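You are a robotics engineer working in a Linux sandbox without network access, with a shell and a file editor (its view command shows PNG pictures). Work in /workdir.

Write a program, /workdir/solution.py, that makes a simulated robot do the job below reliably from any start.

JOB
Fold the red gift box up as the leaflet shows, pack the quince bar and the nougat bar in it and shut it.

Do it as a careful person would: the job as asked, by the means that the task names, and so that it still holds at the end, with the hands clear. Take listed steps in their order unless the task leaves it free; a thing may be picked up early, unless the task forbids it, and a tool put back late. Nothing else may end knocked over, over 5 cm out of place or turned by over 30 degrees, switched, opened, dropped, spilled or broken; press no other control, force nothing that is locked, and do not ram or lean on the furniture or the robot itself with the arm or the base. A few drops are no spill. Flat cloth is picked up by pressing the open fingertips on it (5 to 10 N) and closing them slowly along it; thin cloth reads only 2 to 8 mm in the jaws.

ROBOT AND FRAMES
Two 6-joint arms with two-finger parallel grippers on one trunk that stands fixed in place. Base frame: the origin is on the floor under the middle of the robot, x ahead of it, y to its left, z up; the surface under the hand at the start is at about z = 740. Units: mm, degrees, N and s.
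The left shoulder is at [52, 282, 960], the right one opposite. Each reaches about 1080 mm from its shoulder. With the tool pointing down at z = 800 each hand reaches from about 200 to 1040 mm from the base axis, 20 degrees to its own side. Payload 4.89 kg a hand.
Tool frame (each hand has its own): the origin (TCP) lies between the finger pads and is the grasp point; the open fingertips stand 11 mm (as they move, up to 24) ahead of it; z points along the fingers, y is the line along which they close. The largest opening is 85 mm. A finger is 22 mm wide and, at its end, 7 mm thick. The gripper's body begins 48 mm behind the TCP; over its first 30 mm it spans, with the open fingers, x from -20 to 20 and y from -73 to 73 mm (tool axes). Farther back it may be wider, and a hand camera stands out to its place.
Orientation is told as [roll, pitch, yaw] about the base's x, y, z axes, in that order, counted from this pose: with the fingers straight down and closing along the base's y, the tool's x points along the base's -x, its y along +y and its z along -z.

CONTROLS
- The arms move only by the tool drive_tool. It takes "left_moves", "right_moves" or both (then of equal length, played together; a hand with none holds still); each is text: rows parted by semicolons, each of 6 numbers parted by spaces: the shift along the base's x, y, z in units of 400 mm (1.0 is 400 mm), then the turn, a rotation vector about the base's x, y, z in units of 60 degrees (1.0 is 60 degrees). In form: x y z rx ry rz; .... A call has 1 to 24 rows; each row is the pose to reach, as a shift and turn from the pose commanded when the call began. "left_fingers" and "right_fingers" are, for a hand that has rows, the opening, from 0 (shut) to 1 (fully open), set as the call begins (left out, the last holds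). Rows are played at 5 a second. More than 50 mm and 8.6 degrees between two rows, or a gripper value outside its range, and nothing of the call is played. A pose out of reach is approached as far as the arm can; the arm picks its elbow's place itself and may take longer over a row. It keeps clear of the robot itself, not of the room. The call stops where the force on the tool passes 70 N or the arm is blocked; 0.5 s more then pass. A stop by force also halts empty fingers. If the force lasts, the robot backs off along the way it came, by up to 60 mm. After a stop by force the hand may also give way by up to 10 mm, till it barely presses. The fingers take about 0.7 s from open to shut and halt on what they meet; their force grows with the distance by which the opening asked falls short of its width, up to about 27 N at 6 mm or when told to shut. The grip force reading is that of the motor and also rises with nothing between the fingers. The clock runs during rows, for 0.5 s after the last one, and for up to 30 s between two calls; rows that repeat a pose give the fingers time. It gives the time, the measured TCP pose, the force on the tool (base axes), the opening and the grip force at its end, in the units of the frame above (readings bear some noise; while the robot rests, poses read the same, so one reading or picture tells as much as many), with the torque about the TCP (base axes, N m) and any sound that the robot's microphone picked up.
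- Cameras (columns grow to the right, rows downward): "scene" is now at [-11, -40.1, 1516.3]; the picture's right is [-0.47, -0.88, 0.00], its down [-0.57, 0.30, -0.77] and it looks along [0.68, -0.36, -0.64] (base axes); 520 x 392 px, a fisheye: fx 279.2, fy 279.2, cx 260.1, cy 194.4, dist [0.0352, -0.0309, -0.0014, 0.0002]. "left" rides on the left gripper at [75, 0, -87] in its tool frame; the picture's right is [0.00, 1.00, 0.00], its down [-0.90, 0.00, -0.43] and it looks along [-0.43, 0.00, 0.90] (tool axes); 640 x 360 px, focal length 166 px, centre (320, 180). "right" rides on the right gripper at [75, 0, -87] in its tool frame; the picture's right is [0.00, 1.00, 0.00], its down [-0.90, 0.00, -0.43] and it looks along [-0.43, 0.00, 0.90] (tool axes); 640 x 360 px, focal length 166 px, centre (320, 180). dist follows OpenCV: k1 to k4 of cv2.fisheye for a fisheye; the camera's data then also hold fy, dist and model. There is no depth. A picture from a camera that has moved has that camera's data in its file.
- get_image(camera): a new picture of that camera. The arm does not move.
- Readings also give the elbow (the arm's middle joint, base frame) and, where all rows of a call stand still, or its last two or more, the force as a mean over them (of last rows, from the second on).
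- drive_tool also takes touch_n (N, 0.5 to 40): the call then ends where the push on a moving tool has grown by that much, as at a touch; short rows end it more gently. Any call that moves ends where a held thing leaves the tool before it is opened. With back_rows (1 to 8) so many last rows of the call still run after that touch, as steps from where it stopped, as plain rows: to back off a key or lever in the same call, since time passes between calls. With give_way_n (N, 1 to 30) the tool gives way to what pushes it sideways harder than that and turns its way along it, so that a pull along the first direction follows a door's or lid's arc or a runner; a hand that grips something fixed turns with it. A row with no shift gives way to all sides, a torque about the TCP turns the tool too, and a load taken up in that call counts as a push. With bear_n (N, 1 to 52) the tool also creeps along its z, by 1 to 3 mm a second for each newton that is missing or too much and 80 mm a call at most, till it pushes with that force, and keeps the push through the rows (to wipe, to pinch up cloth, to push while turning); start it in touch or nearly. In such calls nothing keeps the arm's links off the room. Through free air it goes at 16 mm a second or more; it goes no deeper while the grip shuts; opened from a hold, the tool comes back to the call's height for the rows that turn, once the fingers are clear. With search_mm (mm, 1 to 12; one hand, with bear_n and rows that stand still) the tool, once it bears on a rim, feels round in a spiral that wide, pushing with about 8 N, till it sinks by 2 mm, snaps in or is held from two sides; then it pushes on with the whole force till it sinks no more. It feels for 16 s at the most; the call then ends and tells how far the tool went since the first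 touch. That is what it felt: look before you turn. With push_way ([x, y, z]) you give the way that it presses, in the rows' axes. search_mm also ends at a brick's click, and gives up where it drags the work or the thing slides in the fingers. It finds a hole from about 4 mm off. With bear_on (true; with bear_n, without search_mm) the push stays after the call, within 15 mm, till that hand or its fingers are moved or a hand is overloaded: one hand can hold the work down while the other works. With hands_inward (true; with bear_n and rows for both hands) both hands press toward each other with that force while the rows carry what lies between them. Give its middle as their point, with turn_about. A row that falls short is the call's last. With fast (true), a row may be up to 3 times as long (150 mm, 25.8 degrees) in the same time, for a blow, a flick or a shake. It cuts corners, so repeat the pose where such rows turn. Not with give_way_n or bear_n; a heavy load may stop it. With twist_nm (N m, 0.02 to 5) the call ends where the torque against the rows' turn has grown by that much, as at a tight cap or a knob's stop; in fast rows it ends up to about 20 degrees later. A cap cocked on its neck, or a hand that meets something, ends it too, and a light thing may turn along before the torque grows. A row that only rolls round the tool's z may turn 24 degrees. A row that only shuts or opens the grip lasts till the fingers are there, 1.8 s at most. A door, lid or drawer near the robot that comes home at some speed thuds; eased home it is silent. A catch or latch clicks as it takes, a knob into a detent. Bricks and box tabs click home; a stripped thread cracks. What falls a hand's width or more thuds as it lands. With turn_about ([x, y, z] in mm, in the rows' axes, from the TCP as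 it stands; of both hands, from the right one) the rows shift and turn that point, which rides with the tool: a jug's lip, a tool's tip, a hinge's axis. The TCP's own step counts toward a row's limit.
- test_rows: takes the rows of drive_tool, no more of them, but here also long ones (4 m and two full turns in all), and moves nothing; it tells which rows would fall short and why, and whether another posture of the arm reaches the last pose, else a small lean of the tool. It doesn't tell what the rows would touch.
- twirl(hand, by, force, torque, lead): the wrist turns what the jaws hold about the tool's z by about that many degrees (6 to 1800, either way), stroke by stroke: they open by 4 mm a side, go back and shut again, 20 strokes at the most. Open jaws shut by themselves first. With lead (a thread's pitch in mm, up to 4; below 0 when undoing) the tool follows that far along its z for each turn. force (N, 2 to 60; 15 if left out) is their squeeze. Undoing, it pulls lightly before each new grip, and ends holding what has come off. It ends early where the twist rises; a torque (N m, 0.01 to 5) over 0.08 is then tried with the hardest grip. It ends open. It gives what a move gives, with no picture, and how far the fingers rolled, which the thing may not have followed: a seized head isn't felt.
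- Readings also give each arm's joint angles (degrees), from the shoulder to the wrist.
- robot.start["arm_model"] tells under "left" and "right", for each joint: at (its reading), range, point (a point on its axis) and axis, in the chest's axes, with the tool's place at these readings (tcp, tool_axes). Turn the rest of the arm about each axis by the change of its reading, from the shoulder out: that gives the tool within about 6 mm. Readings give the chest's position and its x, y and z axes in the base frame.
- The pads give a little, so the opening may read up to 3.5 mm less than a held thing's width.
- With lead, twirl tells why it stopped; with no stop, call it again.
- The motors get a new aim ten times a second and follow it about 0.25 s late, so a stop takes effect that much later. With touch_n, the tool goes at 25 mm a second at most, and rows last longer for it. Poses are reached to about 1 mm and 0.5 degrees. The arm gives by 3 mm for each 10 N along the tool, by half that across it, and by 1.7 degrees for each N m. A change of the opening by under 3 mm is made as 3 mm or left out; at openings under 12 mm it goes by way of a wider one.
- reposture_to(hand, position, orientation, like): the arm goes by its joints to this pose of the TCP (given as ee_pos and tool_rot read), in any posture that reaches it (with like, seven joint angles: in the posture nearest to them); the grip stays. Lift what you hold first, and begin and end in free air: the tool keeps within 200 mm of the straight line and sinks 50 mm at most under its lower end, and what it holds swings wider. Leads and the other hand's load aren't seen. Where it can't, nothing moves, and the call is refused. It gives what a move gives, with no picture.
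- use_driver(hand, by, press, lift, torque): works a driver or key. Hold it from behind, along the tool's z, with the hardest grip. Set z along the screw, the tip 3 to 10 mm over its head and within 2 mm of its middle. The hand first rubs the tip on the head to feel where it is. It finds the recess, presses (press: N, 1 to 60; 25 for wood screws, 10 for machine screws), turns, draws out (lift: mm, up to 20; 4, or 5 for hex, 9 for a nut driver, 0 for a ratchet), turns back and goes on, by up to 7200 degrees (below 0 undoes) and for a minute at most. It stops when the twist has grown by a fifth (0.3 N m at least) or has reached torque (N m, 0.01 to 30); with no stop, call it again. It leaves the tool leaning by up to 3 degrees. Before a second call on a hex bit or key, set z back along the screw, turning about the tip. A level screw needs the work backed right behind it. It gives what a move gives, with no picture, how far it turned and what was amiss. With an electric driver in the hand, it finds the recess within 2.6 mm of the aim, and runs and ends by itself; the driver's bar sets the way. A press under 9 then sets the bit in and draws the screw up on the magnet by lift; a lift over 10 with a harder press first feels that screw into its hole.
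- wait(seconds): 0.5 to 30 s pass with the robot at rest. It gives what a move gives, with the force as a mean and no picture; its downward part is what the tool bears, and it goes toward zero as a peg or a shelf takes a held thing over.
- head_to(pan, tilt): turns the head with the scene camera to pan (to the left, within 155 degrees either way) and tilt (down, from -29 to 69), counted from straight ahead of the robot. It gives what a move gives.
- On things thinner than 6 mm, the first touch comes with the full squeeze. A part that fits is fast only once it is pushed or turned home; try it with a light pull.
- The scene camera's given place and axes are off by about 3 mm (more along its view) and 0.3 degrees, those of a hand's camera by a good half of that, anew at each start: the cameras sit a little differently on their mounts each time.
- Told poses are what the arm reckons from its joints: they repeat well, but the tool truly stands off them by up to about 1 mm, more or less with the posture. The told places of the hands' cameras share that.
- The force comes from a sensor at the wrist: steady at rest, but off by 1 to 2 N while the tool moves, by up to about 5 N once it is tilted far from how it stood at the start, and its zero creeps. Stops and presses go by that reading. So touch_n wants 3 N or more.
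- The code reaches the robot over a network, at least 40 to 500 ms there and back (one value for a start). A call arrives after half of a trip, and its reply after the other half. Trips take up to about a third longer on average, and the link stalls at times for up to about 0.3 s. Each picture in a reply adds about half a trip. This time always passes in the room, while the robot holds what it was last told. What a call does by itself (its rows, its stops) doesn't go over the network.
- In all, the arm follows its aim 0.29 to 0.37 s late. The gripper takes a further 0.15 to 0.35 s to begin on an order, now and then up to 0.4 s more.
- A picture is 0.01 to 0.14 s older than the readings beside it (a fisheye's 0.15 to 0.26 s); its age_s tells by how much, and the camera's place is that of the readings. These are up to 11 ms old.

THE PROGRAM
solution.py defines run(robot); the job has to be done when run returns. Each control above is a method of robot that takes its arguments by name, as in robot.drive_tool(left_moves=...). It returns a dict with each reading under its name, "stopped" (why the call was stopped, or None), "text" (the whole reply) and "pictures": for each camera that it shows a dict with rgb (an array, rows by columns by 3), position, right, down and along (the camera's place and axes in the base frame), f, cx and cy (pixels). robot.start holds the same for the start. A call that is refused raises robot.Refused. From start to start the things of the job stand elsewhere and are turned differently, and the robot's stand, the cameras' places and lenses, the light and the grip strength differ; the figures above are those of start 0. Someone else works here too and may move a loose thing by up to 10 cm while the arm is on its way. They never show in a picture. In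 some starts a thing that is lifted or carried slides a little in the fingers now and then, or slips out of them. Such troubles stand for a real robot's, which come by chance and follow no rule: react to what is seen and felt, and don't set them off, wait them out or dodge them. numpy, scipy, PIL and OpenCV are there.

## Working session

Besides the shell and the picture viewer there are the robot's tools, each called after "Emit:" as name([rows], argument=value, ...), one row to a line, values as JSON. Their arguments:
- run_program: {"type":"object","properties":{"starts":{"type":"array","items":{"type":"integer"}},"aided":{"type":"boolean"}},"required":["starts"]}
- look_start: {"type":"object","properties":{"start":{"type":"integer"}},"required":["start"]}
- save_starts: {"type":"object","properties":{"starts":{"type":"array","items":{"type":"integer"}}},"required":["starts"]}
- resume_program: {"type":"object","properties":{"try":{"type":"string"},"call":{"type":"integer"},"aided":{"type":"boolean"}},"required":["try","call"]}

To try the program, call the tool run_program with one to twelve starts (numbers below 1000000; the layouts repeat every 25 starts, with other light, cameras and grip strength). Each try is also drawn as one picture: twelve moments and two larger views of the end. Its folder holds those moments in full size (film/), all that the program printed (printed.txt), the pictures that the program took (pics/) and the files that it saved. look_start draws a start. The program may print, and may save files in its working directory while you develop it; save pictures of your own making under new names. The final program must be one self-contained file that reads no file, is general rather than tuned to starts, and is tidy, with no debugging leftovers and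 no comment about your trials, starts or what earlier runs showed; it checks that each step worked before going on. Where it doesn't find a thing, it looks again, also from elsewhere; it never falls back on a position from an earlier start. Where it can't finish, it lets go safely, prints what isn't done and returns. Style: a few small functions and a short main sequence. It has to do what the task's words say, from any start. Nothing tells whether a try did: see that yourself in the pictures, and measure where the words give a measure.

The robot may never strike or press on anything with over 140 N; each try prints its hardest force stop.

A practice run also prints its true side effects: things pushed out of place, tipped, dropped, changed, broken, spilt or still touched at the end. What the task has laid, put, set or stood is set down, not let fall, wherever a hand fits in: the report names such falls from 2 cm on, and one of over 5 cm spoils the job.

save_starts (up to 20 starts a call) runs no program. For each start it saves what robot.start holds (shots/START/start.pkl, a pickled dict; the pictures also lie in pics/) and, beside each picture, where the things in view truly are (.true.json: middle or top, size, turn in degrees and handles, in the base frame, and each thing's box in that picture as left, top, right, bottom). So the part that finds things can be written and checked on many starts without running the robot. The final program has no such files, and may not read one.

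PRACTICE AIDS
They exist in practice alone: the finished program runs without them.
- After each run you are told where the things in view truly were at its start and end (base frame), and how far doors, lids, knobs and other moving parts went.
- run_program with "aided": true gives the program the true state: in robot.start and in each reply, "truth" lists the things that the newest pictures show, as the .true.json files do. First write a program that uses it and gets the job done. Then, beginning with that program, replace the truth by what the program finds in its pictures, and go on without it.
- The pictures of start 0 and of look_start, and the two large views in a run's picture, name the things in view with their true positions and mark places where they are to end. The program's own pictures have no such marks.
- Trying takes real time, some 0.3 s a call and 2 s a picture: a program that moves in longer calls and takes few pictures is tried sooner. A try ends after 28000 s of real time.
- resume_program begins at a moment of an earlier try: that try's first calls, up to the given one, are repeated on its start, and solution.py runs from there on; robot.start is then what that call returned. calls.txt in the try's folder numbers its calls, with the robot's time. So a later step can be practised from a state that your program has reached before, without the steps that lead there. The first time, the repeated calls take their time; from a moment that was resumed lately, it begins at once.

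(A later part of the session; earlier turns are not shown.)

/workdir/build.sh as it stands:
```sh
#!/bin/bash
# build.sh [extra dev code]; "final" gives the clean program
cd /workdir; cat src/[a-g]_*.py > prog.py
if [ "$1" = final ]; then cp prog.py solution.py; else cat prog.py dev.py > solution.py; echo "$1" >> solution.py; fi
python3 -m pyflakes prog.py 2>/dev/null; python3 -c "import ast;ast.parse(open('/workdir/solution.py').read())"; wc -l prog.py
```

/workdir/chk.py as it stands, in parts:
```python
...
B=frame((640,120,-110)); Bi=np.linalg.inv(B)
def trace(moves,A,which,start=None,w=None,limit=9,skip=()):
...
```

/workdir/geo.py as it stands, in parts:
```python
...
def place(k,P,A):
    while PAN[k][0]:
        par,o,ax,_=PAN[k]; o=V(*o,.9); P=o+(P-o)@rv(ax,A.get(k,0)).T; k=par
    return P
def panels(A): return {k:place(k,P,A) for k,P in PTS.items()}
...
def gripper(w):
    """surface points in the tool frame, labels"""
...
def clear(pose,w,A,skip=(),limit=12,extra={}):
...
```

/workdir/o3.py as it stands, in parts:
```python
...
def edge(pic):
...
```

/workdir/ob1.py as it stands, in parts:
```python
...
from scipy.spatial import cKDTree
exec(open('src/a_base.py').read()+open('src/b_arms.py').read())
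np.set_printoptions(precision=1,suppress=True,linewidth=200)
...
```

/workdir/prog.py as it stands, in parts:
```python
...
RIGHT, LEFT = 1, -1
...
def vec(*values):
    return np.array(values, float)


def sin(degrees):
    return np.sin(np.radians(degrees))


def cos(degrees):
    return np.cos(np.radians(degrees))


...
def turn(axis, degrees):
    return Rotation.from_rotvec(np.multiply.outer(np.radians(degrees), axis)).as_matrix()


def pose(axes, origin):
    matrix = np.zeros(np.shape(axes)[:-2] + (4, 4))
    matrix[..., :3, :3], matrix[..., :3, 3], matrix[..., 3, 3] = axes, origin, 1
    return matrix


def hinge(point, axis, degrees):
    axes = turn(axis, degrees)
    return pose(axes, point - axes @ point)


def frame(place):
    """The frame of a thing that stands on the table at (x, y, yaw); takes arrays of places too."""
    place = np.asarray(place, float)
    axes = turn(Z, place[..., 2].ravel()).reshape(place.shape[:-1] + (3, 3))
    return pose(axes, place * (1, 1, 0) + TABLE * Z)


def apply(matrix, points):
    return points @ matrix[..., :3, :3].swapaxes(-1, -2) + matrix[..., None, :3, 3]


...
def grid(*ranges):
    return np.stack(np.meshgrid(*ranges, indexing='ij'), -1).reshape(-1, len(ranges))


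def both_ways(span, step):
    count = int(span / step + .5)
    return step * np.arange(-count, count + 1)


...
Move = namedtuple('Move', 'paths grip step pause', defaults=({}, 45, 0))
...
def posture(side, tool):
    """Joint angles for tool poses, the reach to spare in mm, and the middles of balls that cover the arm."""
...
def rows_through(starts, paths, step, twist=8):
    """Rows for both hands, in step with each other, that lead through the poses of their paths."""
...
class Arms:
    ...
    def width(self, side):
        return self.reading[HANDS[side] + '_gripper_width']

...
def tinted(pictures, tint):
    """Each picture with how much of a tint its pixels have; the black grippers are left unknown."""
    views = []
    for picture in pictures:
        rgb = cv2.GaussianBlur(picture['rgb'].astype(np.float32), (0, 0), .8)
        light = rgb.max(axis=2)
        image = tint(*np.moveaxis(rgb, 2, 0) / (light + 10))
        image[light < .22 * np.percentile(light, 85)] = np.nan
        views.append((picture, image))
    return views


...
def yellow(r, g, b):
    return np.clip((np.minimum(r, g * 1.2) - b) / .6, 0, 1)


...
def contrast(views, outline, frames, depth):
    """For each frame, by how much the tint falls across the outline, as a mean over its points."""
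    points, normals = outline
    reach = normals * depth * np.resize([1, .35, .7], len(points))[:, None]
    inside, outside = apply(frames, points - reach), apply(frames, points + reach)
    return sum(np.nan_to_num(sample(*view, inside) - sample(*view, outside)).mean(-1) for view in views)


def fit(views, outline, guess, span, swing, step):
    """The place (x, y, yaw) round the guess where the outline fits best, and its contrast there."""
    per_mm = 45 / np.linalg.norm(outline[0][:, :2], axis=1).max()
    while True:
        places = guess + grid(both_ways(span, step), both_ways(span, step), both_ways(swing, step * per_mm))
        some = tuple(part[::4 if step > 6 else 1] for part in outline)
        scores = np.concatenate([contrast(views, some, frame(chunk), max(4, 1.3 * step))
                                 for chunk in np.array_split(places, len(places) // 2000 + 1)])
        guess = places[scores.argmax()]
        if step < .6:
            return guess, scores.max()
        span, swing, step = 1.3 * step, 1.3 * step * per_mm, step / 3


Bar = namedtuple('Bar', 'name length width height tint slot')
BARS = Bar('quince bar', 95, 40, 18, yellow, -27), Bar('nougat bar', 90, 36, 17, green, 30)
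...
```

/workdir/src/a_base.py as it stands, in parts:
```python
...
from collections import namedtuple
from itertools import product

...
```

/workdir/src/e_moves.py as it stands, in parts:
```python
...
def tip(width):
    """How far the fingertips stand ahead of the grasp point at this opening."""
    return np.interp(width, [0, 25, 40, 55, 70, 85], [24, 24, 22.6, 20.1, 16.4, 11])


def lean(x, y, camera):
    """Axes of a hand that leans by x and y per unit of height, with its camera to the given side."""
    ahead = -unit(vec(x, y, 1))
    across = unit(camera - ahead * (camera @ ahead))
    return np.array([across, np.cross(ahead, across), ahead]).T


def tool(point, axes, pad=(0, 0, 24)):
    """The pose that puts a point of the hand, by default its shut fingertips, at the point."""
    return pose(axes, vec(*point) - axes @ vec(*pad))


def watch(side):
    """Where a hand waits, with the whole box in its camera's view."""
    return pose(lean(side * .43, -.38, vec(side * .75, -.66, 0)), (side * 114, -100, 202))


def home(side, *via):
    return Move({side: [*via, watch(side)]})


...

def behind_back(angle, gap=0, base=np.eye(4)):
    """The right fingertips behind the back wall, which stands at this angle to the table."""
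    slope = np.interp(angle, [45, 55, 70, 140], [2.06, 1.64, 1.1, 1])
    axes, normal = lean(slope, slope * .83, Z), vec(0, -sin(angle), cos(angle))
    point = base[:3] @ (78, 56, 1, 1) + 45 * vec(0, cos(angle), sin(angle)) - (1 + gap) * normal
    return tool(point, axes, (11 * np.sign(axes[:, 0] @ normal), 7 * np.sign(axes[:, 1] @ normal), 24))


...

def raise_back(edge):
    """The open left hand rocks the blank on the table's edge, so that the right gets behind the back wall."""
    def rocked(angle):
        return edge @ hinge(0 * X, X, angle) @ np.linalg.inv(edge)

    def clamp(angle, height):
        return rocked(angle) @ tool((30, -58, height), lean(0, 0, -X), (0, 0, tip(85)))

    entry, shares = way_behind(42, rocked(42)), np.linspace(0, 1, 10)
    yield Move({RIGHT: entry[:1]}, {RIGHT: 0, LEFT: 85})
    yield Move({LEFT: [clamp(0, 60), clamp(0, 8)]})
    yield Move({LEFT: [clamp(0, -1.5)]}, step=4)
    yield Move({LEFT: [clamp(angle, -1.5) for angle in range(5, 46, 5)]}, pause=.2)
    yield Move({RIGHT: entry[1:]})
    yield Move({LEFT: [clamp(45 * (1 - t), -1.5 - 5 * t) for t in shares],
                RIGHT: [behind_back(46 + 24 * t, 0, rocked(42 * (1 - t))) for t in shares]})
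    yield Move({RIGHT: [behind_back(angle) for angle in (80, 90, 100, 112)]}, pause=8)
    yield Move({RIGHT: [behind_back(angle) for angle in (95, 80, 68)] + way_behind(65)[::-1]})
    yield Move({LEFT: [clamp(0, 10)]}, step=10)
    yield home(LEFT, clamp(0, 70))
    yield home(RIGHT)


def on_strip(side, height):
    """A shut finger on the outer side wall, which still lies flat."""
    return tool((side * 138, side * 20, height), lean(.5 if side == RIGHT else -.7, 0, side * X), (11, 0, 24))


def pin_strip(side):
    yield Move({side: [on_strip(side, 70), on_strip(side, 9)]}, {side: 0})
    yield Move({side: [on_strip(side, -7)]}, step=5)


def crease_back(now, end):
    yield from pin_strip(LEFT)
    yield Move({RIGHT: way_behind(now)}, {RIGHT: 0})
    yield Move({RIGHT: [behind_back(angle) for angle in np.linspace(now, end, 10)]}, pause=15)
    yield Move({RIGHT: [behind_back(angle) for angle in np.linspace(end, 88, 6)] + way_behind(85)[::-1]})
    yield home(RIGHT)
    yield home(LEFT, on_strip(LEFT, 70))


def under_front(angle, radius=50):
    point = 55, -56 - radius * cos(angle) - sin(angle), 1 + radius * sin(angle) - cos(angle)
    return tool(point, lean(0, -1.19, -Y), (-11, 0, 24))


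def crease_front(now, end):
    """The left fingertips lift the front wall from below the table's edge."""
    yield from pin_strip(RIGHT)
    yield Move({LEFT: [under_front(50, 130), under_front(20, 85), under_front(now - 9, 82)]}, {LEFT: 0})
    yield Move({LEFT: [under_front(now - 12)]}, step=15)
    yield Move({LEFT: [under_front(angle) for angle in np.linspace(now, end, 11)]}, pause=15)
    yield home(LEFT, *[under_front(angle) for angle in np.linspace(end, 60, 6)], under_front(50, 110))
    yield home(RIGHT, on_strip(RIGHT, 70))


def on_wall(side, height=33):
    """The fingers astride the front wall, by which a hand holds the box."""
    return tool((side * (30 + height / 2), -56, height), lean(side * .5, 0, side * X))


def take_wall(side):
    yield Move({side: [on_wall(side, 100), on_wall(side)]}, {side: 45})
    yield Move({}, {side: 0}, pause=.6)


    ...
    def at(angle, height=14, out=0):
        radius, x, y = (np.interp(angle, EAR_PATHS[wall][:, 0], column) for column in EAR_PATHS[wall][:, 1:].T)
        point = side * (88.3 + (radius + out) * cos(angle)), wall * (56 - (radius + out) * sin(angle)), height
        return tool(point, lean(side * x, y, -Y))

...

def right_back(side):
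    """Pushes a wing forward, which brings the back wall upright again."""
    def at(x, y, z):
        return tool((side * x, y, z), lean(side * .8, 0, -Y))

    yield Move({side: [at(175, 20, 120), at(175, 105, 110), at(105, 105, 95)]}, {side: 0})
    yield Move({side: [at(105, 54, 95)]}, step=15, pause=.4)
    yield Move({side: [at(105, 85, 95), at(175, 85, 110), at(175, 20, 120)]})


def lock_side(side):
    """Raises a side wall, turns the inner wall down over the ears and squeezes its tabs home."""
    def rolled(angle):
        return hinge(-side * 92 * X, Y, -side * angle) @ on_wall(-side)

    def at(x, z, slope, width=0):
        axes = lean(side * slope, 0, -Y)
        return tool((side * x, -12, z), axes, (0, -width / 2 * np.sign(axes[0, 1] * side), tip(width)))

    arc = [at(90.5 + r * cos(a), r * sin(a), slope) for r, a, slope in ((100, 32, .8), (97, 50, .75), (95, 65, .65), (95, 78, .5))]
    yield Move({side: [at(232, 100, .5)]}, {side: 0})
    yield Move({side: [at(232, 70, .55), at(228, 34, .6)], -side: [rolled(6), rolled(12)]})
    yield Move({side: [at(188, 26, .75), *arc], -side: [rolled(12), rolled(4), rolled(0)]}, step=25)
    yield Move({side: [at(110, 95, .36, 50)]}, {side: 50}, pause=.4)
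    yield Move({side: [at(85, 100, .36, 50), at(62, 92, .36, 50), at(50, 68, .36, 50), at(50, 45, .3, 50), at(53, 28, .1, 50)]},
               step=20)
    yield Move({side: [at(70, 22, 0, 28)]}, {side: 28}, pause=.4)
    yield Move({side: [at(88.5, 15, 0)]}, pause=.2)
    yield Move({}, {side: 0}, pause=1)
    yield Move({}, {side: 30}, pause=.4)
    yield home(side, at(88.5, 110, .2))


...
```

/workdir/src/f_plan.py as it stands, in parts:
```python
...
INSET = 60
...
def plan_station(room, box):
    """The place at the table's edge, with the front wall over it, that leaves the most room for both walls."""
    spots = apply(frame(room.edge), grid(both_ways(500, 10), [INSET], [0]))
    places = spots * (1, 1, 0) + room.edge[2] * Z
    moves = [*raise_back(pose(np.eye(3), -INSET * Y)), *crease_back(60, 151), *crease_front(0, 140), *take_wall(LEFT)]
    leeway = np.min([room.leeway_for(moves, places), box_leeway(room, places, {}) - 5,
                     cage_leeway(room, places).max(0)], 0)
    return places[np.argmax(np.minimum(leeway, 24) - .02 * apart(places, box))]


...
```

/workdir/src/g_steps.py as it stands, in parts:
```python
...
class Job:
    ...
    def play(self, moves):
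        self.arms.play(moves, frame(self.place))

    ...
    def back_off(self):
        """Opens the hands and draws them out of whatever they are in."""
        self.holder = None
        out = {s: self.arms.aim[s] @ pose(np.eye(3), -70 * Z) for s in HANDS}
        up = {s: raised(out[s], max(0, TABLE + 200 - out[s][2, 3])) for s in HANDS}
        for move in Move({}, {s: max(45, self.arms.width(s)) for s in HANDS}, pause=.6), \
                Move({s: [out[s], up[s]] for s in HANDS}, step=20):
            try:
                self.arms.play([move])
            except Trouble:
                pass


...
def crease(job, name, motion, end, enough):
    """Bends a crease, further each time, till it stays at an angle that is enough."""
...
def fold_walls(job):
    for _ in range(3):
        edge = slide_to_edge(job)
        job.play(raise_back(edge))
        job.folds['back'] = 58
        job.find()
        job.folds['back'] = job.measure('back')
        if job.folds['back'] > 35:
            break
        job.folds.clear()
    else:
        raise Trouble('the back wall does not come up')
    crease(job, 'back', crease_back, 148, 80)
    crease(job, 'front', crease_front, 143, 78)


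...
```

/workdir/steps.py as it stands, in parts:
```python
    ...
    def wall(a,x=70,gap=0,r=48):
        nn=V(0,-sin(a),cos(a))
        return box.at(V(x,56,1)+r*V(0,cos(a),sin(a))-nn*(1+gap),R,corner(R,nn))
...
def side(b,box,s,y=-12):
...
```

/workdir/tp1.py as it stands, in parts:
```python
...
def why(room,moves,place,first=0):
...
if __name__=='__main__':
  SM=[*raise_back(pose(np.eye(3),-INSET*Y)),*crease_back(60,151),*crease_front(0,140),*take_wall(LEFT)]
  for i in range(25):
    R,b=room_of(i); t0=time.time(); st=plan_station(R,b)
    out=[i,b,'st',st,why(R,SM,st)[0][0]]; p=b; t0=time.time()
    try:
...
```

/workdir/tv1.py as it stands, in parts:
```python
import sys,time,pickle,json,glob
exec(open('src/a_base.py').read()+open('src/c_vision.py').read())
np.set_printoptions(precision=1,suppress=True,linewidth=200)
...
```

View /workdir/v/a.png

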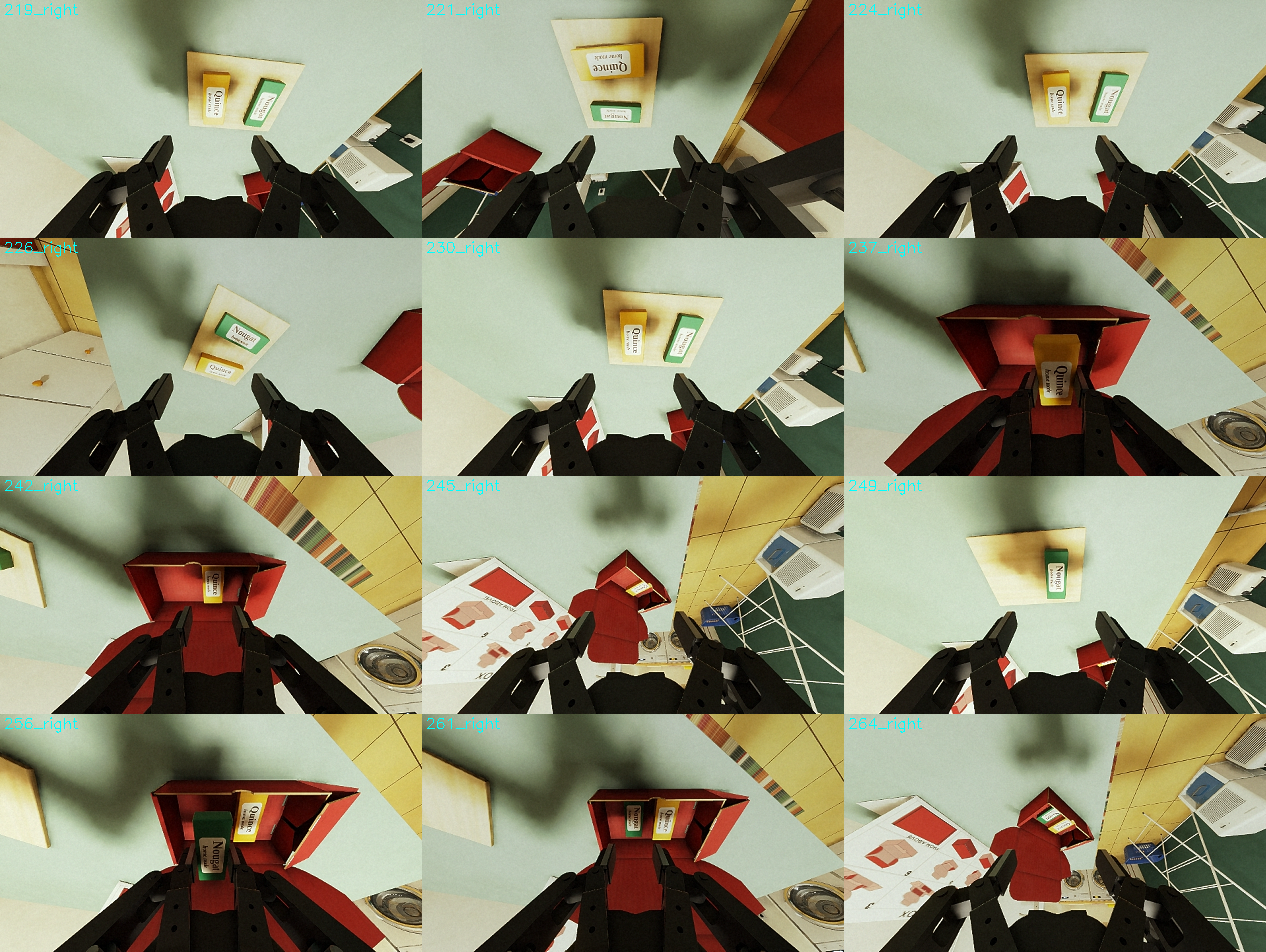

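```bash
cd /workdir
python3 - <<'E'
import re
p='src/e_moves.py'; s=open(p).read()
a=s.index('def behind_back'); b=s.index('def raise_back')
s=s[:a]+'''def behind_back(angle, gap=0, base=np.eye(4), side=RIGHT):
    """The fingertips behind the back wall, which stands at this angle to the table."""
    axes = lean(side * .9, np.interp(angle, [45, 55, 70, 90], [2, 1.6, 1.1, .7]), Z) @ turn(Z, -side * 15)
    normal = vec(0, -sin(angle), cos(angle))
    point = base[:3] @ (side * 78, 56, 1, 1) + 49 * vec(0, cos(angle), sin(angle)) - (1 + gap) * normal
    return tool(point, axes, (11 * np.sign(axes[:, 0] @ normal), 7 * np.sign(axes[:, 1] @ normal), 24))


def way_behind(angle, base=np.eye(4), side=RIGHT):
    """From the waiting place round the wing to behind the back wall."""
    near = behind_back(angle, 10, base, side)
    beside = pose(np.eye(3), (side * 110, 15, 15)) @ near
    return [tool((side * 200, 20, 160), lean(side * .8, .4, vec(side * .3, -1, 1))), beside, near]


'''+s[b:]
a=s.index('def on_strip'); b=s.index('def under_front')
s=s[:a]+'''def crease_back(now, end):
    """The left fingertips hold the base down, from so low that the lid passes over them."""
    def on_base(height):
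        return tool((35, -12, height), lean(0, -2.1, -Y), (11, 0, 24))

    yield Move({LEFT: [on_base(70), on_base(9)]}, {LEFT: 0, RIGHT: 0})
    yield Move({LEFT: [on_base(-4)]}, step=5)
    yield Move({RIGHT: way_behind(now)})
    yield Move({RIGHT: [behind_back(angle) for angle in np.linspace(now, end, 10)]}, pause=15)
    yield Move({RIGHT: [behind_back(angle) for angle in np.linspace(end, 88, 6)] + way_behind(85)[::-1]})
    yield home(RIGHT)
    yield home(LEFT, on_base(70))


'''+s[b:]
s=s.replace('''    """The left fingertips lift the front wall from below the table's edge."""
    yield from pin_strip(RIGHT)
''','''    """The right fingertips hold a side wall down; the left lift the front wall from below the table's edge."""
    def on_strip(height):
        return tool((138, 20, height), lean(.5, 0, X), (11, 0, 24))

    yield Move({RIGHT: [on_strip(70), on_strip(9)]}, {RIGHT: 0})
    yield Move({RIGHT: [on_strip(-7)]}, step=5)
''').replace('on_strip(RIGHT, 70)','on_strip(70)').replace('point = 55, -56','point = 62, -56')
a=s.index('def right_back'); b=s.index('def lock_side')
s=s[:a]+'''def right_back(side):
    """Brings the back wall upright again; when it leans back, its ears keep the side walls from closing."""
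    yield Move({side: way_behind(72, side=side)}, {side: 0})
    yield Move({side: [behind_back(angle, side=side) for angle in (80, 90, 97)]}, step=15, pause=2)
    yield home(side, *way_behind(82, side=side)[::-1])


'''+s[b:]
s=s.replace('''    yield Move({side: [at(88.5, 15, 0)]}, pause=.2)
    yield Move({}, {side: 0}, pause=1)
''','''    yield Move({side: [at(88.5, 22, 0)]}, pause=.2)
    yield Move({}, {side: 0}, pause=1)
    yield Move({side: [at(88.5, 11, 0)]}, step=4, pause=.4)
''')
open(p,'w').write(s)
p='src/f_plan.py'; s=open(p).read(); s=s.replace('crease_back(60, 151)','crease_back(50, 152)'); open(p,'w').write(s)
p='tp1.py'; s=open(p).read(); s=s.replace('crease_back(60,151)','crease_back(50,152)'); open(p,'w').write(s)
p='src/g_steps.py'; s=open(p).read()
s=s.replace("crease(job, 'back', crease_back, 148, 80)","crease(job, 'back', crease_back, 152, 86)").replace("job.folds['back'] = 58","job.folds['back'] = 50")
s=s.replace("max(45, self.arms.width(s))","np.clip(self.arms.width(s), 45, 85)")
open(p,'w').write(s)
E
cat > q3.py <<'E'
from chk import *
E=pose(np.eye(3),(0,-60,0))
print('crease'); trace(crease_back(50,152),[{'bw':50}]*2+[{'bw':88}]*3,[0,2,4,5,6],limit=12)
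pin=list(crease_back(50,152))[1].paths[-1][-1]
for a in (120,140,150,155): print(a,geo.clear((pin[:3,3]+740*Z,pin[:3,:3]),0,{'bw':a},('base',),25))
for a in (46,50,60,70,90,110,130,145,152):
    T=behind_back(a); print(a,geo.clear((T[:3,3]+740*Z,T[:3,:3]),0,{'bw':a},(),12))
print('exit1'); trace(raise_back(E),[{'bw':50}]*3,[7,9,10],limit=12)
A={'bw':74,'fw':88,**{k+n:88 for k in('be','fe') for n in 'RL'}}
for s in (1,-1): print('right',s); trace(right_back(s),[A,{**A,'bw':88}],[0,2],{-s:on_wall(-s)},limit=12)
# rock entry
R=E@hinge(0*X,X,42)@np.linalg.inv(E); ent=way_behind(42,R)
for s in (1,):
  rows=rows_through({1:B@ent[0],-1:B@watch(-1)},{1:[B@p for p in ent[1:]]},20)[1]
  print([geo.clear(((np.linalg.inv(R)@Bi@T)[:3,3]+740*Z,(np.linalg.inv(R)@Bi@T)[:3,:3]),0,{},(),14).split('table')[0] for T in rows])
E
python3 q3.py; python3 tp1.py | cut -c1-150
```

```text
crease
  move 0 left 12/14 table:cam 8 | 13/14 table:cam -7 | 14/14 base:f+ 8, table:cam -22
  move 2 right 23/25 beR:f- 12 | 24/25 beR:f- 11 | 25/25 bw:f- 11, wR:cam 6
  move 4 right 1/21 bw:k+ 1, lid:k+ 1, beR:k+ 1, wR:cam 0 | 2/21 bw:k+ 4, lid:k+ 0, beR:k+ 6, wR:k+ 0 | 3/21 bw:f+ 1, lid:k+ 0, beR:k+ 1, wR:k+ 0 | 6/21 bw:f- 0, lid:f- 1, beR:f- 1, wR:f- 0 | 7/21 bw:f- 2, lid:f- 7, beR:f- 2, wR:f- 8
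  move 5 right 
  move 6 left 1/14 table:cam -17 | 2/14 table:cam 2
120 fw:k+ 11, feR:k- 20, table:cam -35
140 fw:k+ 11, lid:block 10, tuck:block 10, feR:k- 20, table:cam -35
150 fw:k+ 11, bw:f- 16, lid:block 2, tuck:body 1, feR:k- 20, wR:k- 14, table:cam -35
155 fw:k+ 11, bw:f- 11, lid:body 1, tuck:block 1, feR:k- 20, wR:k- 2, table:cam -35
46 bw:f- 1, lid:f+ 3, beR:f- 4, wR:cam 2
50 bw:f- 1, lid:f+ 4, beR:f- 4, wR:cam 3
60 bw:f- 1, lid:f- 6, beR:f- 4, wR:cam 5
70 bw:f- 2, lid:f- 6, beR:f- 3, wR:cam 6
90 bw:f- 2, lid:f- 7, beR:f- 2, wR:f- 8
110 bw:f- 2, lid:f- 9, beR:f- 3, wR:f- 11
130 bw:f- 1, lid:f- 1, beR:f- 4, wR:f- 3
145 bw:f- 2, lid:f- 4, beR:f- 4, wR:f- 6
152 bw:f- 2, lid:f- 5, beR:f- 5, wR:f- 8
exit1
  move 7 right 1/19 bw:f+ 7, lid:k+ 3, beR:f+ 9, wR:k+ 1 | 2/19 bw:f- 1, lid:k+ 1, tuck:k+ 12, beR:f- 1, wR:k- 1 | 3/19 bw:f- 0, lid:f+ 0, tuck:k+ 9, beR:f- 1, wR:f+ 0 | 7/19 beR:f- 1, wR:f+ 3 | 8/19 beR:f+ 12, wR:k+ 7
  move 9 left 
  move 10 right 
right 1
  move 0 right 
  move 2 right 1/25 bw:f- 5, lid:f- 10, beR:f- 5, wR:f- 11
right -1
  move 0 left 
  move 2 left 1/25 bw:f+ 5, lid:f+ 10, beL:f+ 5, wL:f+ 11
['', '', '', '', '', '', '', '', '', 'beR:f- 11, wR:f+ 13, ', 'bw:f+ 11, lid:f+ 11, beR:f- 11, wR:f+ 12, ', 'bw:f- 11, lid:cam 12, beR:f- 13, wR:cam 3, ']
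0 [ 759.   97. -157.] st [ 680.  184. -135.] 20 -> [ 707.  159. -146.] w+1f+1 32 -> [ 680.  184. -135.] w+1w+1 42 0.6
1 [731. 124. -25.] st [ 647.  207. -135.] 20 -> [659.  15. -64.] f+1w+1 14 -> [ 647.  207. -135.] w+1w+1 39 0.6
2 [ 707.   56. -102.] st [ 638.  133. -135.] 20 -> [ 638.  133. -135.] w+1w+1 67 0.3
3 [ 691.   93. -160.] st [ 661.  154. -135.] 20 -> [ 661.  154. -135.] w+1w+1 25 0.3
4 [ 801.  239. -172.] st [ 727.  293. -134.] 16 -> [ 744.  274. -145.] w+1f-1 24 -> [ 727.  293. -134.] w+1w+1 36 0.6
5 [775. 216. -46.] st [ 665. -101.  -90.] -70 the hands cannot slide the blank to the edge of the table 0.2
6 [681. -30. -64.] st [ 664.   83. -135.] 20 -> [ 664.   83. -135.] w+1w+1 55 0.3
7 [ 769.  100. -149.] st [ 723.  142. -135.] 16 -> [ 710.  114. -154.] w+1f+1 34 -> [ 723.  142. -135.] w+1w+1 18 0.6
8 [692.  79. -53.] st [ 679.  239. -135.] 12 -> [ 701.  215. -117.] f+1w+1 29 -> [ 679.  239. -135.] w+1w+1 71 0.7
9 [820. 145. -12.] st [ 718.  278. -135.] 20 -> [758. 162. -22.] f+1l+1 5 -> [752. 145. -36.] f+1w+1 9 -> [ 691.  267. -110.] f+1l+1 19 -> [ 718.  278
10 [ 775.  -39. -139.] st [ 720.  141. -135.] 20 -> [ 702.   86. -149.] w+1f+1 34 -> [ 720.  141. -135.] w+1w+1 17 0.6
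11 [ 703.  223. -128.] st [ 679.  308. -135.] 20 -> [ 679.  308. -135.] w+1w+1 71 0.3
12 [ 773.   22. -134.] st [ 721.  144. -135.] 20 -> [ 704.  105. -145.] w+1f+1 9 -> [ 721.  144. -135.] w+1w+1 26 0.7
13 [ 764.   14. -177.] st [ 664.  161. -135.] 20 -> [ 678.   92. -162.] w-1w+1 17 -> [ 664.  161. -135.] w+1w+1 36 0.6
14 [780. 149.  63.] st [ 683.  255. -135.] 20 -> [783. 140. 123.] w+1f+1 45 -> [747. 183. 160.] w+1w+1 34 -> [ 683.  255. -135.] w+1w-1 47 1.3
15 [ 726.  197. -105.] st [ 655.  220. -135.] 20 -> [ 655.  220. -135.] w+1w+1 42 0.4
16 [664. 102. -21.] st [ 649.  218. -135.] 20 -> [688.  73. -43.] f+1w+1 17 -> [666. 147. -91.] f-1w+1 34 -> [ 649.  218. -135.] w+1w+1 31 0.9
17 [ 747.  171. -156.] st [ 653.  296. -135.] 20 -> [ 717.  222. -147.] w+1f+1 71 -> [ 653.  296. -135.] w+1w+1 51 0.6
18 [ 803.  122. -137.] st [ 715.  211. -135.] 16 -> [ 713.  159. -144.] w+1f+1 22 -> [ 715.  211. -135.] w+1w+1 28 0.6
19 [722. 109. 150.] st [ 642.  201. -135.] 20 -> [ 642.  201. -135.] w+1w-1 34 0.4
20 [ 724.  121. -117.] st [ 677.  232. -135.] 20 -> [ 677.  232. -135.] w+1w+1 50 0.3
21 [ 698.   91. -123.] st [ 659.  216. -135.] 20 -> [ 659.  216. -135.] w+1w+1 55 0.3
22 [ 790.   65. -139.] st [ 687.  174. -135.] 20 -> [ 719.  149. -143.] w+1f+1 31 -> [ 687.  174. -135.] w+1w+1 29 0.7
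23 [ 743.  113. -158.] st [ 679.  238. -135.] 20 -> [ 708.  193. -142.] w+1f+1 39 -> [ 679.  238. -135.] w+1w+1 54 0.6
24 [778.  44. -23.] st [ 720.  211. -135.] 20 -> [ 733.  162. -105.] f-1w+1 19 -> [ 720.  211. -135.] w+1w+1 52 0.7
```

```bash
cd /workdir && cat > q2.py <<'E'
from prog import *
import geo
from scipy.spatial import cKDTree
np.set_printoptions(precision=0,suppress=True,linewidth=200)
G,lab=geo.gripper(0); far=G[:,2]<-6; G2=G[far][::2]
for ang,lys in ((44,(1.9,2.2)),(50,(1.5,1.8,2.1)),(60,(1.2,1.5)),(70,(.9,1.2))):
  P=geo.panels({'bw':ang}); T=cKDTree(np.vstack([P[k] for k in('bw','beR','lid','wR','tuck')]))
  for lx,ly in product((1,1.3,1.9),lys):
   res=[]
   for roll in (0,-10,-20,-30):
    axes=lean(lx,ly,Z)@turn(Z,roll); n=vec(0,-sin(ang),cos(ang))
    pad=(11*np.sign(axes[:,0]@n),7*np.sign(axes[:,1]@n),24)
    t=tool(vec(80,56,1)+50*vec(0,cos(ang),sin(ang))-n,axes,pad)
    c=T.query(apply(t,G2),distance_upper_bound=25)[0].min()
    tb=apply(t,G)[:,2].min()-10*n[2]
    res.append('%d:c%.0f t%.0f'%(roll,min(c,25),tb))
   j,sp,b=posture(1,frame((678.7,177.3,-136))@t); j5,sp5,b5=posture(1,frame((665,0,-90))@t)
   print(ang,lx,ly,res,'z %.0f q5 %.0f'%(b[7,2]-740,j[4]),'reach5 %.0f'%sp5)
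E
python3 q2.py
```

```text
44 1 1.9 ['0:c1 t8', '-10:c2 t8', '-20:c3 t5', '-30:c3 t4'] z 164 q5 26 reach5 -73
44 1 2.2 ['0:c4 t7', '-10:c4 t5', '-20:c5 t1', '-30:c6 t1'] z 167 q5 25 reach5 -90
44 1.3 1.9 ['0:c1 t8', '-10:c2 t7', '-20:c2 t7', '-30:c2 t3'] z 135 q5 24 reach5 -54
44 1.3 2.2 ['0:c4 t5', '-10:c6 t3', '-20:c7 t3', '-30:c5 t-2'] z 144 q5 22 reach5 -74
44 1.9 1.9 ['0:c3 t3', '-10:c4 t1', '-20:c4 t1', '-30:c4 t3'] z 84 q5 22 reach5 -30
44 1.9 2.2 ['0:c4 t-0', '-10:c6 t-2', '-20:c6 t-2', '-30:c7 t-7'] z 88 q5 19 reach5 -43
50 1 1.5 ['0:c0 t13', '-10:c1 t13', '-20:c2 t14', '-30:c1 t9'] z 160 q5 29 reach5 -37
50 1 1.8 ['0:c4 t12', '-10:c5 t13', '-20:c8 t14', '-30:c6 t9'] z 165 q5 27 reach5 -62
50 1 2.1 ['0:c8 t12', '-10:c7 t11', '-20:c6 t11', '-30:c7 t7'] z 169 q5 25 reach5 -81
50 1.3 1.5 ['0:c0 t13', '-10:c3 t13', '-20:c2 t14', '-30:c2 t15'] z 133 q5 27 reach5 -24
50 1.3 1.8 ['0:c4 t12', '-10:c7 t12', '-20:c9 t13', '-30:c4 t8'] z 135 q5 24 reach5 -43
50 1.3 2.1 ['0:c7 t11', '-10:c6 t9', '-20:c6 t9', '-30:c6 t4'] z 144 q5 22 reach5 -64
50 1.9 1.5 ['0:c4 t12', '-10:c4 t10', '-20:c5 t10', '-30:c5 t12'] z 78 q5 28 reach5 9
50 1.9 1.8 ['0:c5 t8', '-10:c7 t6', '-20:c8 t6', '-30:c7 t8'] z 84 q5 23 reach5 -18
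50 1.9 2.1 ['0:c6 t5', '-10:c6 t3', '-20:c7 t3', '-30:c8 t5'] z 93 q5 20 reach5 -40
60 1 1.2 ['0:c1 t20', '-10:c4 t21', '-20:c7 t21', '-30:c8 t23'] z 165 q5 33 reach5 -4
60 1 1.5 ['0:c6 t20', '-10:c7 t20', '-20:c7 t21', '-30:c7 t22'] z 169 q5 29 reach5 -36
60 1.3 1.2 ['0:c2 t20', '-10:c4 t20', '-20:c6 t21', '-30:c8 t22'] z 131 q5 32 reach5 16
60 1.3 1.5 ['0:c6 t19', '-10:c7 t19', '-20:c7 t20', '-30:c7 t22'] z 136 q5 27 reach5 -17
60 1.9 1.2 ['0:c6 t19', '-10:c7 t19', '-20:c7 t20', '-30:c7 t21'] z 79 q5 34 reach5 48
60 1.9 1.5 ['0:c7 t18', '-10:c9 t16', '-20:c10 t16', '-30:c9 t18'] z 82 q5 28 reach5 16
70 1 0.9 ['0:c0 t27', '-10:c3 t27', '-20:c6 t28', '-30:c7 t29'] z 166 q5 40 reach5 45
70 1 1.2 ['0:c6 t26', '-10:c10 t26', '-20:c11 t27', '-30:c11 t28'] z 167 q5 33 reach5 3
70 1.3 0.9 ['0:c3 t26', '-10:c5 t26', '-20:c6 t27', '-30:c7 t28'] z 131 q5 39 reach5 64
70 1.3 1.2 ['0:c7 t25', '-10:c9 t25', '-20:c11 t26', '-30:c12 t28'] z 134 q5 32 reach5 23
70 1.9 0.9 ['0:c6 t24', '-10:c7 t25', '-20:c7 t26', '-30:c7 t27'] z 81 q5 41 reach5 94
70 1.9 1.2 ['0:c9 t24', '-10:c10 t24', '-20:c10 t25', '-30:c10 t27'] z 82 q5 34 reach5 56
```

```bash
cd /workdir && python3 - <<'E'
p='src/e_moves.py'; s=open(p).read()
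a=s.index('def behind_back'); b=s.index('def under_front')
s=s[:a]+'''def behind_back(angle, yaw, gap=0, base=np.eye(4), side=RIGHT):
    """The fingertips behind the back wall, which stands at this angle to the table.

    The more the box's yaw turns that wall away from the robot, the more the hand comes from the side.
    """
    away = np.interp(yaw, [-135, -90], [0, 1])
    slope = np.interp(angle, [45, 50, 60, 70, 90], [2.1, 1.8, 1.4, 1.1, .8]) * (1 - .2 * away)
    axes, normal = lean(side * (1.15 + away), slope, Z) @ turn(Z, -side * 15), vec(0, -sin(angle), cos(angle))
    point = base[:3] @ (side * 79, 56, 1, 1) + 49 * vec(0, cos(angle), sin(angle)) - (1 + gap) * normal
    return tool(point, axes, (11 * np.sign(axes[:, 0] @ normal), 7 * np.sign(axes[:, 1] @ normal), 24))


def way_behind(angle, yaw, base=np.eye(4), side=RIGHT):
    """From the waiting place round the wing to behind the back wall."""
    near = behind_back(angle, yaw, 9, base, side)
    beside = pose(np.eye(3), (side * 110, 5, 15)) @ near
    return [tool((side * 200, 20, 160), lean(side, .4, vec(side * .3, -1, 1))), beside, near]


def raise_back(yaw, edge):
    """The open left hand rocks the blank on the table's edge, so that the right gets behind the back wall."""
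    def rocked(angle):
        return edge @ hinge(0 * X, X, angle) @ np.linalg.inv(edge)

    def clamp(angle, height):
        return rocked(angle) @ tool((30, -58, height), lean(0, 0, -X), (0, 0, tip(85)))

    entry, shares = way_behind(44, yaw, rocked(42)), np.linspace(0, 1, 10)
    yield Move({RIGHT: entry[:1]}, {RIGHT: 0, LEFT: 85})
    yield Move({LEFT: [clamp(0, 60), clamp(0, 8)]})
    yield Move({LEFT: [clamp(0, -1.5)]}, step=4)
    yield Move({LEFT: [clamp(angle, -1.5) for angle in range(5, 46, 5)]}, pause=.2)
    yield Move({RIGHT: entry[1:]})
    yield Move({LEFT: [clamp(45 * (1 - t), -1.5 - 5 * t) for t in shares],
                RIGHT: [behind_back(46 + 24 * t, yaw, 0, rocked(42 * (1 - t))) for t in shares]})
    yield Move({RIGHT: [behind_back(angle, yaw) for angle in (80, 90, 100, 113)]}, pause=10)
    yield Move({RIGHT: [behind_back(angle, yaw) for angle in (95, 80, 68, 56)] + way_behind(56, yaw)[::-1]})
    yield Move({LEFT: [clamp(0, 10)]}, step=10)
    yield home(LEFT, clamp(0, 70))
    yield home(RIGHT)


def crease_back(yaw, now, end):
    """The left fingertips hold the base down, from so low that the lid passes over them."""
    def on_base(height):
        return tool((35, -15, height), lean(0, -2.3, -Y), (11, 0, 24))

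    yield Move({LEFT: [on_base(70), on_base(9)]}, {LEFT: 0, RIGHT: 0})
    yield Move({LEFT: [on_base(-4.5)]}, step=5)
    yield Move({RIGHT: way_behind(now, yaw)})
    yield Move({RIGHT: [behind_back(angle, yaw) for angle in np.linspace(now, end, 10)]}, pause=15)
    yield home(RIGHT, *[behind_back(angle, yaw) for angle in np.linspace(end, 88, 6)], *way_behind(85, yaw)[::-1])
    yield home(LEFT, on_base(70))


'''+s[b:]
a=s.index('def right_back'); b=s.index('def lock_side')
s=s[:a]+'''def right_back(side):
    """Brings the back wall upright again; when it leans back, its ears keep the side walls from closing."""
    yield Move({side: way_behind(72, -120, side=side)}, {side: 0})
    yield Move({side: [behind_back(angle, -120, side=side) for angle in (80, 90, 97)]}, step=15, pause=2)
    yield home(side, *way_behind(82, -120, side=side)[::-1])


'''+s[b:]
open(p,'w').write(s)
p='src/f_plan.py'; s=open(p).read()
s=s.replace('''    moves = [*raise_back(pose(np.eye(3), -INSET * Y)), *crease_back(50, 152), *crease_front(0, 140), *take_wall(LEFT)]
''','''    moves = [*raise_back(room.edge[2], pose(np.eye(3), -INSET * Y)), *crease_back(room.edge[2], 50, 152),
             *crease_front(0, 140), *take_wall(LEFT)]
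''')
open(p,'w').write(s)
p='tp1.py'; s=open(p).read()
s=s.replace("  SM=[*raise_back(pose(np.eye(3),-INSET*Y)),*crease_back(50,152),*crease_front(0,140),*take_wall(LEFT)]\n","").replace("st=plan_station(R,b)\n","st=plan_station(R,b); SM=[*raise_back(R.edge[2],pose(np.eye(3),-INSET*Y)),*crease_back(R.edge[2],50,152),*crease_front(0,140),*take_wall(LEFT)]\n").replace("why(R,SM,st)[0][0]","why(R,SM,st)[0]")
open(p,'w').write(s)
p='src/g_steps.py'; s=open(p).read()
s=s.replace("job.play(raise_back(edge))","job.play(raise_back(job.place[2], edge))").replace("crease(job, 'back', crease_back,","crease(job, 'back', partial(crease_back, job.place[2]),")
open(p,'w').write(s)
p='src/a_base.py'; s=open(p).read(); s=s.replace("from itertools","from functools import partial\nfrom itertools"); open(p,'w').write(s)
E
./build.sh; python3 tp1.py | cut -c1-110; cat mock2.py
```

```text
1074 prog.py
0 [ 759.   97. -157.] st [ 680.  184. -135.] (25, 'ltable0', 12) -> [ 707.  159. -146.] w+1f+1 32 -> [ 680.  1
1 [731. 124. -25.] st [ 661.  221. -135.] (25, 'ltable0', 12) -> [663.  19. -64.] f+1w+1 14 -> [ 661.  221. -1
2 [ 707.   56. -102.] st [ 673.  168. -135.] (25, 'ltable0', 12) -> [ 673.  168. -135.] w+1w+1 71 0.3
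3 [ 691.   93. -160.] st [ 682.  175. -135.] (25, 'ltable0', 12) -> [ 682.  175. -135.] w+1w+1 25 0.3
4 [ 801.  239. -172.] st [ 734.  300. -134.] (14, 'rgap2', 13) -> [ 749.  279. -145.] w+1f-1 24 -> [ 734.  300
5 [775. 216. -46.] st [664. 129. -90.] (-2, 'rgap4', 13) -> [656. 187. -74.] f+1w+1 13 -> [664. 129. -90.] w+1
6 [681. -30. -64.] st [ 699.  118. -135.] (25, 'ltable0', 12) -> [ 699.  118. -135.] w+1w+1 45 0.4
7 [ 769.  100. -149.] st [ 723.  142. -135.] (14, 'rgap2', 13) -> [ 710.  114. -154.] w+1f+1 34 -> [ 723.  142
8 [692.  79. -53.] st [ 742.  303. -135.] (20, 'rgap8', 13) -> [ 726.  238. -113.] f+1w+1 34 -> [ 742.  303. -
9 [820. 145. -12.] st [ 740.  300. -135.] (25, 'ltable0', 12) -> [759. 163. -22.] f+1l+1 5 -> [755. 147. -36.]
10 [ 775.  -39. -139.] st [ 734.  155. -135.] (25, 'ltable0', 12) -> [ 694.   42. -136.] w+1f+1 21 -> [ 734.  
11 [ 703.  223. -128.] st [ 707.  337. -135.] (25, 'ltable0', 12) -> [ 707.  337. -135.] w+1w+1 62 0.2
12 [ 773.   22. -134.] st [ 735.  158. -135.] (25, 'ltable0', 12) -> [ 707.   87. -148.] w+1f+1 32 -> [ 735.  
13 [ 764.   14. -177.] st [ 671.  168. -135.] (25, 'ltable0', 12) -> [ 679.   93. -162.] w-1w+1 17 -> [ 671.  
14 [780. 149.  63.] st [ 698.  269. -135.] (25, 'ltable0', 12) -> [788. 145. 123.] w+1f+1 45 -> [749. 176. 152
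15 [ 726.  197. -105.] st [ 676.  241. -135.] (25, 'ltable0', 12) -> [ 676.  241. -135.] w+1w+1 42 0.3
16 [664. 102. -21.] st [ 670.  239. -135.] (25, 'ltable0', 12) -> [687.  43. -40.] f+1w+1 23 -> [ 672.  182. -
17 [ 747.  171. -156.] st [ 681.  324. -135.] (25, 'ltable0', 12) -> [ 706.  247. -144.] w+1f+1 63 -> [ 681.  
18 [ 803.  122. -137.] st [ 715.  211. -135.] (14, 'rgap2', 13) -> [ 713.  159. -144.] w+1f+1 22 -> [ 715.  21
19 [722. 109. 150.] st [ 664.  222. -135.] (25, 'ltable0', 12) -> [ 664.  222. -135.] w+1w-1 41 0.3
20 [ 724.  121. -117.] st [ 691.  246. -135.] (25, 'ltable0', 12) -> [ 691.  246. -135.] w+1w+1 50 0.2
21 [ 698.   91. -123.] st [ 681.  237. -135.] (25, 'ltable0', 12) -> [ 681.  237. -135.] w+1w+1 55 0.3
22 [ 790.   65. -139.] st [ 729.  217. -135.] (25, 'ltable0', 12) -> [ 732.  155. -139.] w+1f+1 26 -> [ 729.  
23 [ 743.  113. -158.] st [ 686.  245. -135.] (25, 'ltable0', 12) -> [ 712.  197. -142.] w+1f+1 39 -> [ 686.  
24 [778.  44. -23.] st [ 734.  225. -135.] (25, 'ltable0', 12) -> [ 743.  172. -105.] f-1w+1 19 -> [ 734.  225
# kinematic dry run with perfect fake perception: python3 mock2.py 2 4 ...
import sys,pickle,numpy as np
import prog as S
from prog import *
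import tp1
from tr import things
np.set_printoptions(precision=0,suppress=True)
class Fake:
    class Refused(Exception): pass
    def __init__(s,start):
        s.start=dict(start); s.st=dict(start); s.t=0; s.n=0; s.job=None
        s.p={h:pose(Rotation.from_euler('xyz',start[n+'_tool_rot'],degrees=True).as_matrix()*(-1,1,-1),start[n+'_ee_pos']) for h,n in HANDS.items()}
    def head_to(s,**k): pass
    def get_image(s,camera): return {'pictures':{camera:s.start['pictures'][camera]}}
    def drive_tool(s,**a):
        seq={}
        for h,n in HANDS.items():
            rows=np.array([[float(v) for v in r.split()] for r in a[n+'_moves'].split(';')]); T=s.p[h]; assert len(rows)<=24
            seq[h]=pose(Rotation.from_rotvec(rows[:,3:]*60,degrees=True).as_matrix()@T[:3,:3],T[:3,3]+rows[:,:3]*400); A=np.concatenate([T[None],seq[h]])
            assert np.linalg.norm(np.diff(A[:,:3,3],axis=0),axis=1).max()<=50
            assert np.degrees(Rotation.from_matrix(A[1:,:3,:3]@A[:-1,:3,:3].swapaxes(1,2)).magnitude()).max()<=8.6
            s.p[h]=A[-1]; s.st[n+'_ee_pos']=A[-1,:3,3]
            if n+'_fingers' in a: assert 0<=a[n+'_fingers']<=1; s.st[n+'_gripper_width']=a[n+'_fingers']*85+8*(25<a[n+'_fingers']*85<33)
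            q=posture(h,A)[0]; dq=np.abs(np.diff(q,axis=0)).max(0)
            if wrap(dq).max()>35 or dq[5]>180: print('   jump',s.where(),n,dq)
        if s.job.room:
            L=s.job.room.leeway(seq)
            if L.min()<LIMIT:
                k=L.argmin(); print('   call',s.n,s.where(),k+1,'/',len(L),tp1.why(s.job.room,[Move({h:[raised(seq[h][k],-TABLE)] for h in HANDS})],vec(0,0,0),1)[0][:2])
        s.t+=len(rows)*.2+.8; s.n+=1; s.st.update(time=s.t,text='',stopped=None); return dict(s.st)
    def where(s):
        import traceback; return '>'.join(f.name for f in traceback.extract_stack() if f.filename.endswith('prog.py') and f.name not in('run','play','go','send'))
LIMIT=3
def dry(i,shift=(0,0,0)):
    start=pickle.load(open(f'shots/{i}/start.pkl','rb')); f=Fake(start); room,b=tp1.room_of(i); T=things(i)
    def survey(job):
        f.job=job; next(job.overview()); job.room=room; job.place=b+shift; job.bars={bar:vec(*T[bar.name]['centre'][:2],T[bar.name]['yaw']) for bar in BARS}
    S.STEPS[0]=('s',survey); S.Job.look=lambda s:0; S.find_edge=lambda *a:(None,0); S.see_bar=lambda job,side,bar,guess,*a:guess.copy()
    S.Job.measure=lambda s,n,*a:{'back':60 if s.folds.get('back')==58 else 84}.get(n,s.folds.get(n))
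    print(i); S.run(f); print('  calls',f.n,'time',round(f.t))
if __name__=='__main__':
    for i in sys.argv[1:]: dry(int(i))
```

```bash
cd /workdir && python3 - <<'E'
p='src/c_vision.py'; s=open(p).read()
a=s.index('def fit('); b=s.index('Bar = namedtuple')
s=s[:a]+'''def fit(views, outline, guess, span, swing, step, leads=1):
    """The place (x, y, yaw) round the guess where the outline fits best, and its contrast there."""
    per_mm = 45 / np.linalg.norm(outline[0][:, :2], axis=1).max()
    places = guess + grid(both_ways(span, step), both_ways(span, step), both_ways(swing, step * per_mm))
    some = tuple(part[::4 if step > 6 else 1] for part in outline)
    scores = np.concatenate([contrast(views, some, frame(chunk), max(4, 1.3 * step))
                             for chunk in np.array_split(places, len(places) // 2000 + 1)])
    if step < .6:
        return places[scores.argmax()], scores.max()
    fits = []
    for _ in range(leads):
        lead = places[scores.argmax()]
        fits.append(fit(views, outline, lead, 1.3 * step, 1.3 * step * per_mm, step / 3))
        scores[np.linalg.norm((places - lead) / (1, 1, per_mm), axis=1) < 3 * step] = -1
    return max(fits, key=lambda found: found[1])


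'''+s[b:]
s=s.replace("image[light < .22 * np.percentile(light, 85)] = np.nan","image[(light < .22 * np.percentile(light, 85)) & (np.ptp(rgb, axis=2) < .4 * (light + 10))] = np.nan")
open(p,'w').write(s)
E
./build.sh; cat cam.py | head -30; cat > q4.py <<'E'
from prog import *
import prog,json,time
from PIL import Image
np.set_printoptions(precision=1,suppress=True,linewidth=200)
def load(f):
    d=json.load(open(f+'.json')); d=d.get('camera',d) if isinstance(d.get('camera'),dict) else d
    return d,np.array(Image.open(f+'.png').convert('RGB'))
print(load('runs/028_start7/pics/219_right')[0])
E
python3 q4.py
```

```text
1077 prog.py
import numpy as np, cv2
def project(pic,P):
    P=np.asarray(P,float); d=P-np.array(pic['position'])
    x,y,z=d@np.array(pic['right']),d@np.array(pic['down']),d@np.array(pic['along'])
    if pic.get('model')=='fisheye':
        r=np.hypot(x,y)+1e-9; t=np.arctan2(r,z); k=pic['dist']
        s=t*(1+k[0]*t**2+k[1]*t**4+k[2]*t**6+k[3]*t**8)/r
        s=np.where(t<1.3,s,np.nan)
    else: s=np.where(z>1,1/np.maximum(z,1),np.nan)
    return np.stack([pic['cx']+pic['f']*x*s,pic['cy']+pic.get('fy',pic['f'])*y*s],-1)
def ortho(pic,P):
    uv=np.nan_to_num(project(pic,P),nan=-99).astype(np.float32)
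    return cv2.remap(pic['rgb'],uv[...,0]-.5,uv[...,1]-.5,cv2.INTER_LINEAR)
import json
def load(f):
    p=json.load(open(f[:-4]+'.json')); p['rgb']=cv2.imread(f)[...,::-1].copy(); return p
{'position': [630.5, -344.5, 933.0], 'right': [-0.6928, 0.7213, 0.0017], 'down': [0.5774, 0.5532, 0.6005], 'along': [0.4321, 0.417, -0.7997], 'f': 166.0, 'cx': 320.0, 'cy': 180.0, 'age_s': 0.085}
```

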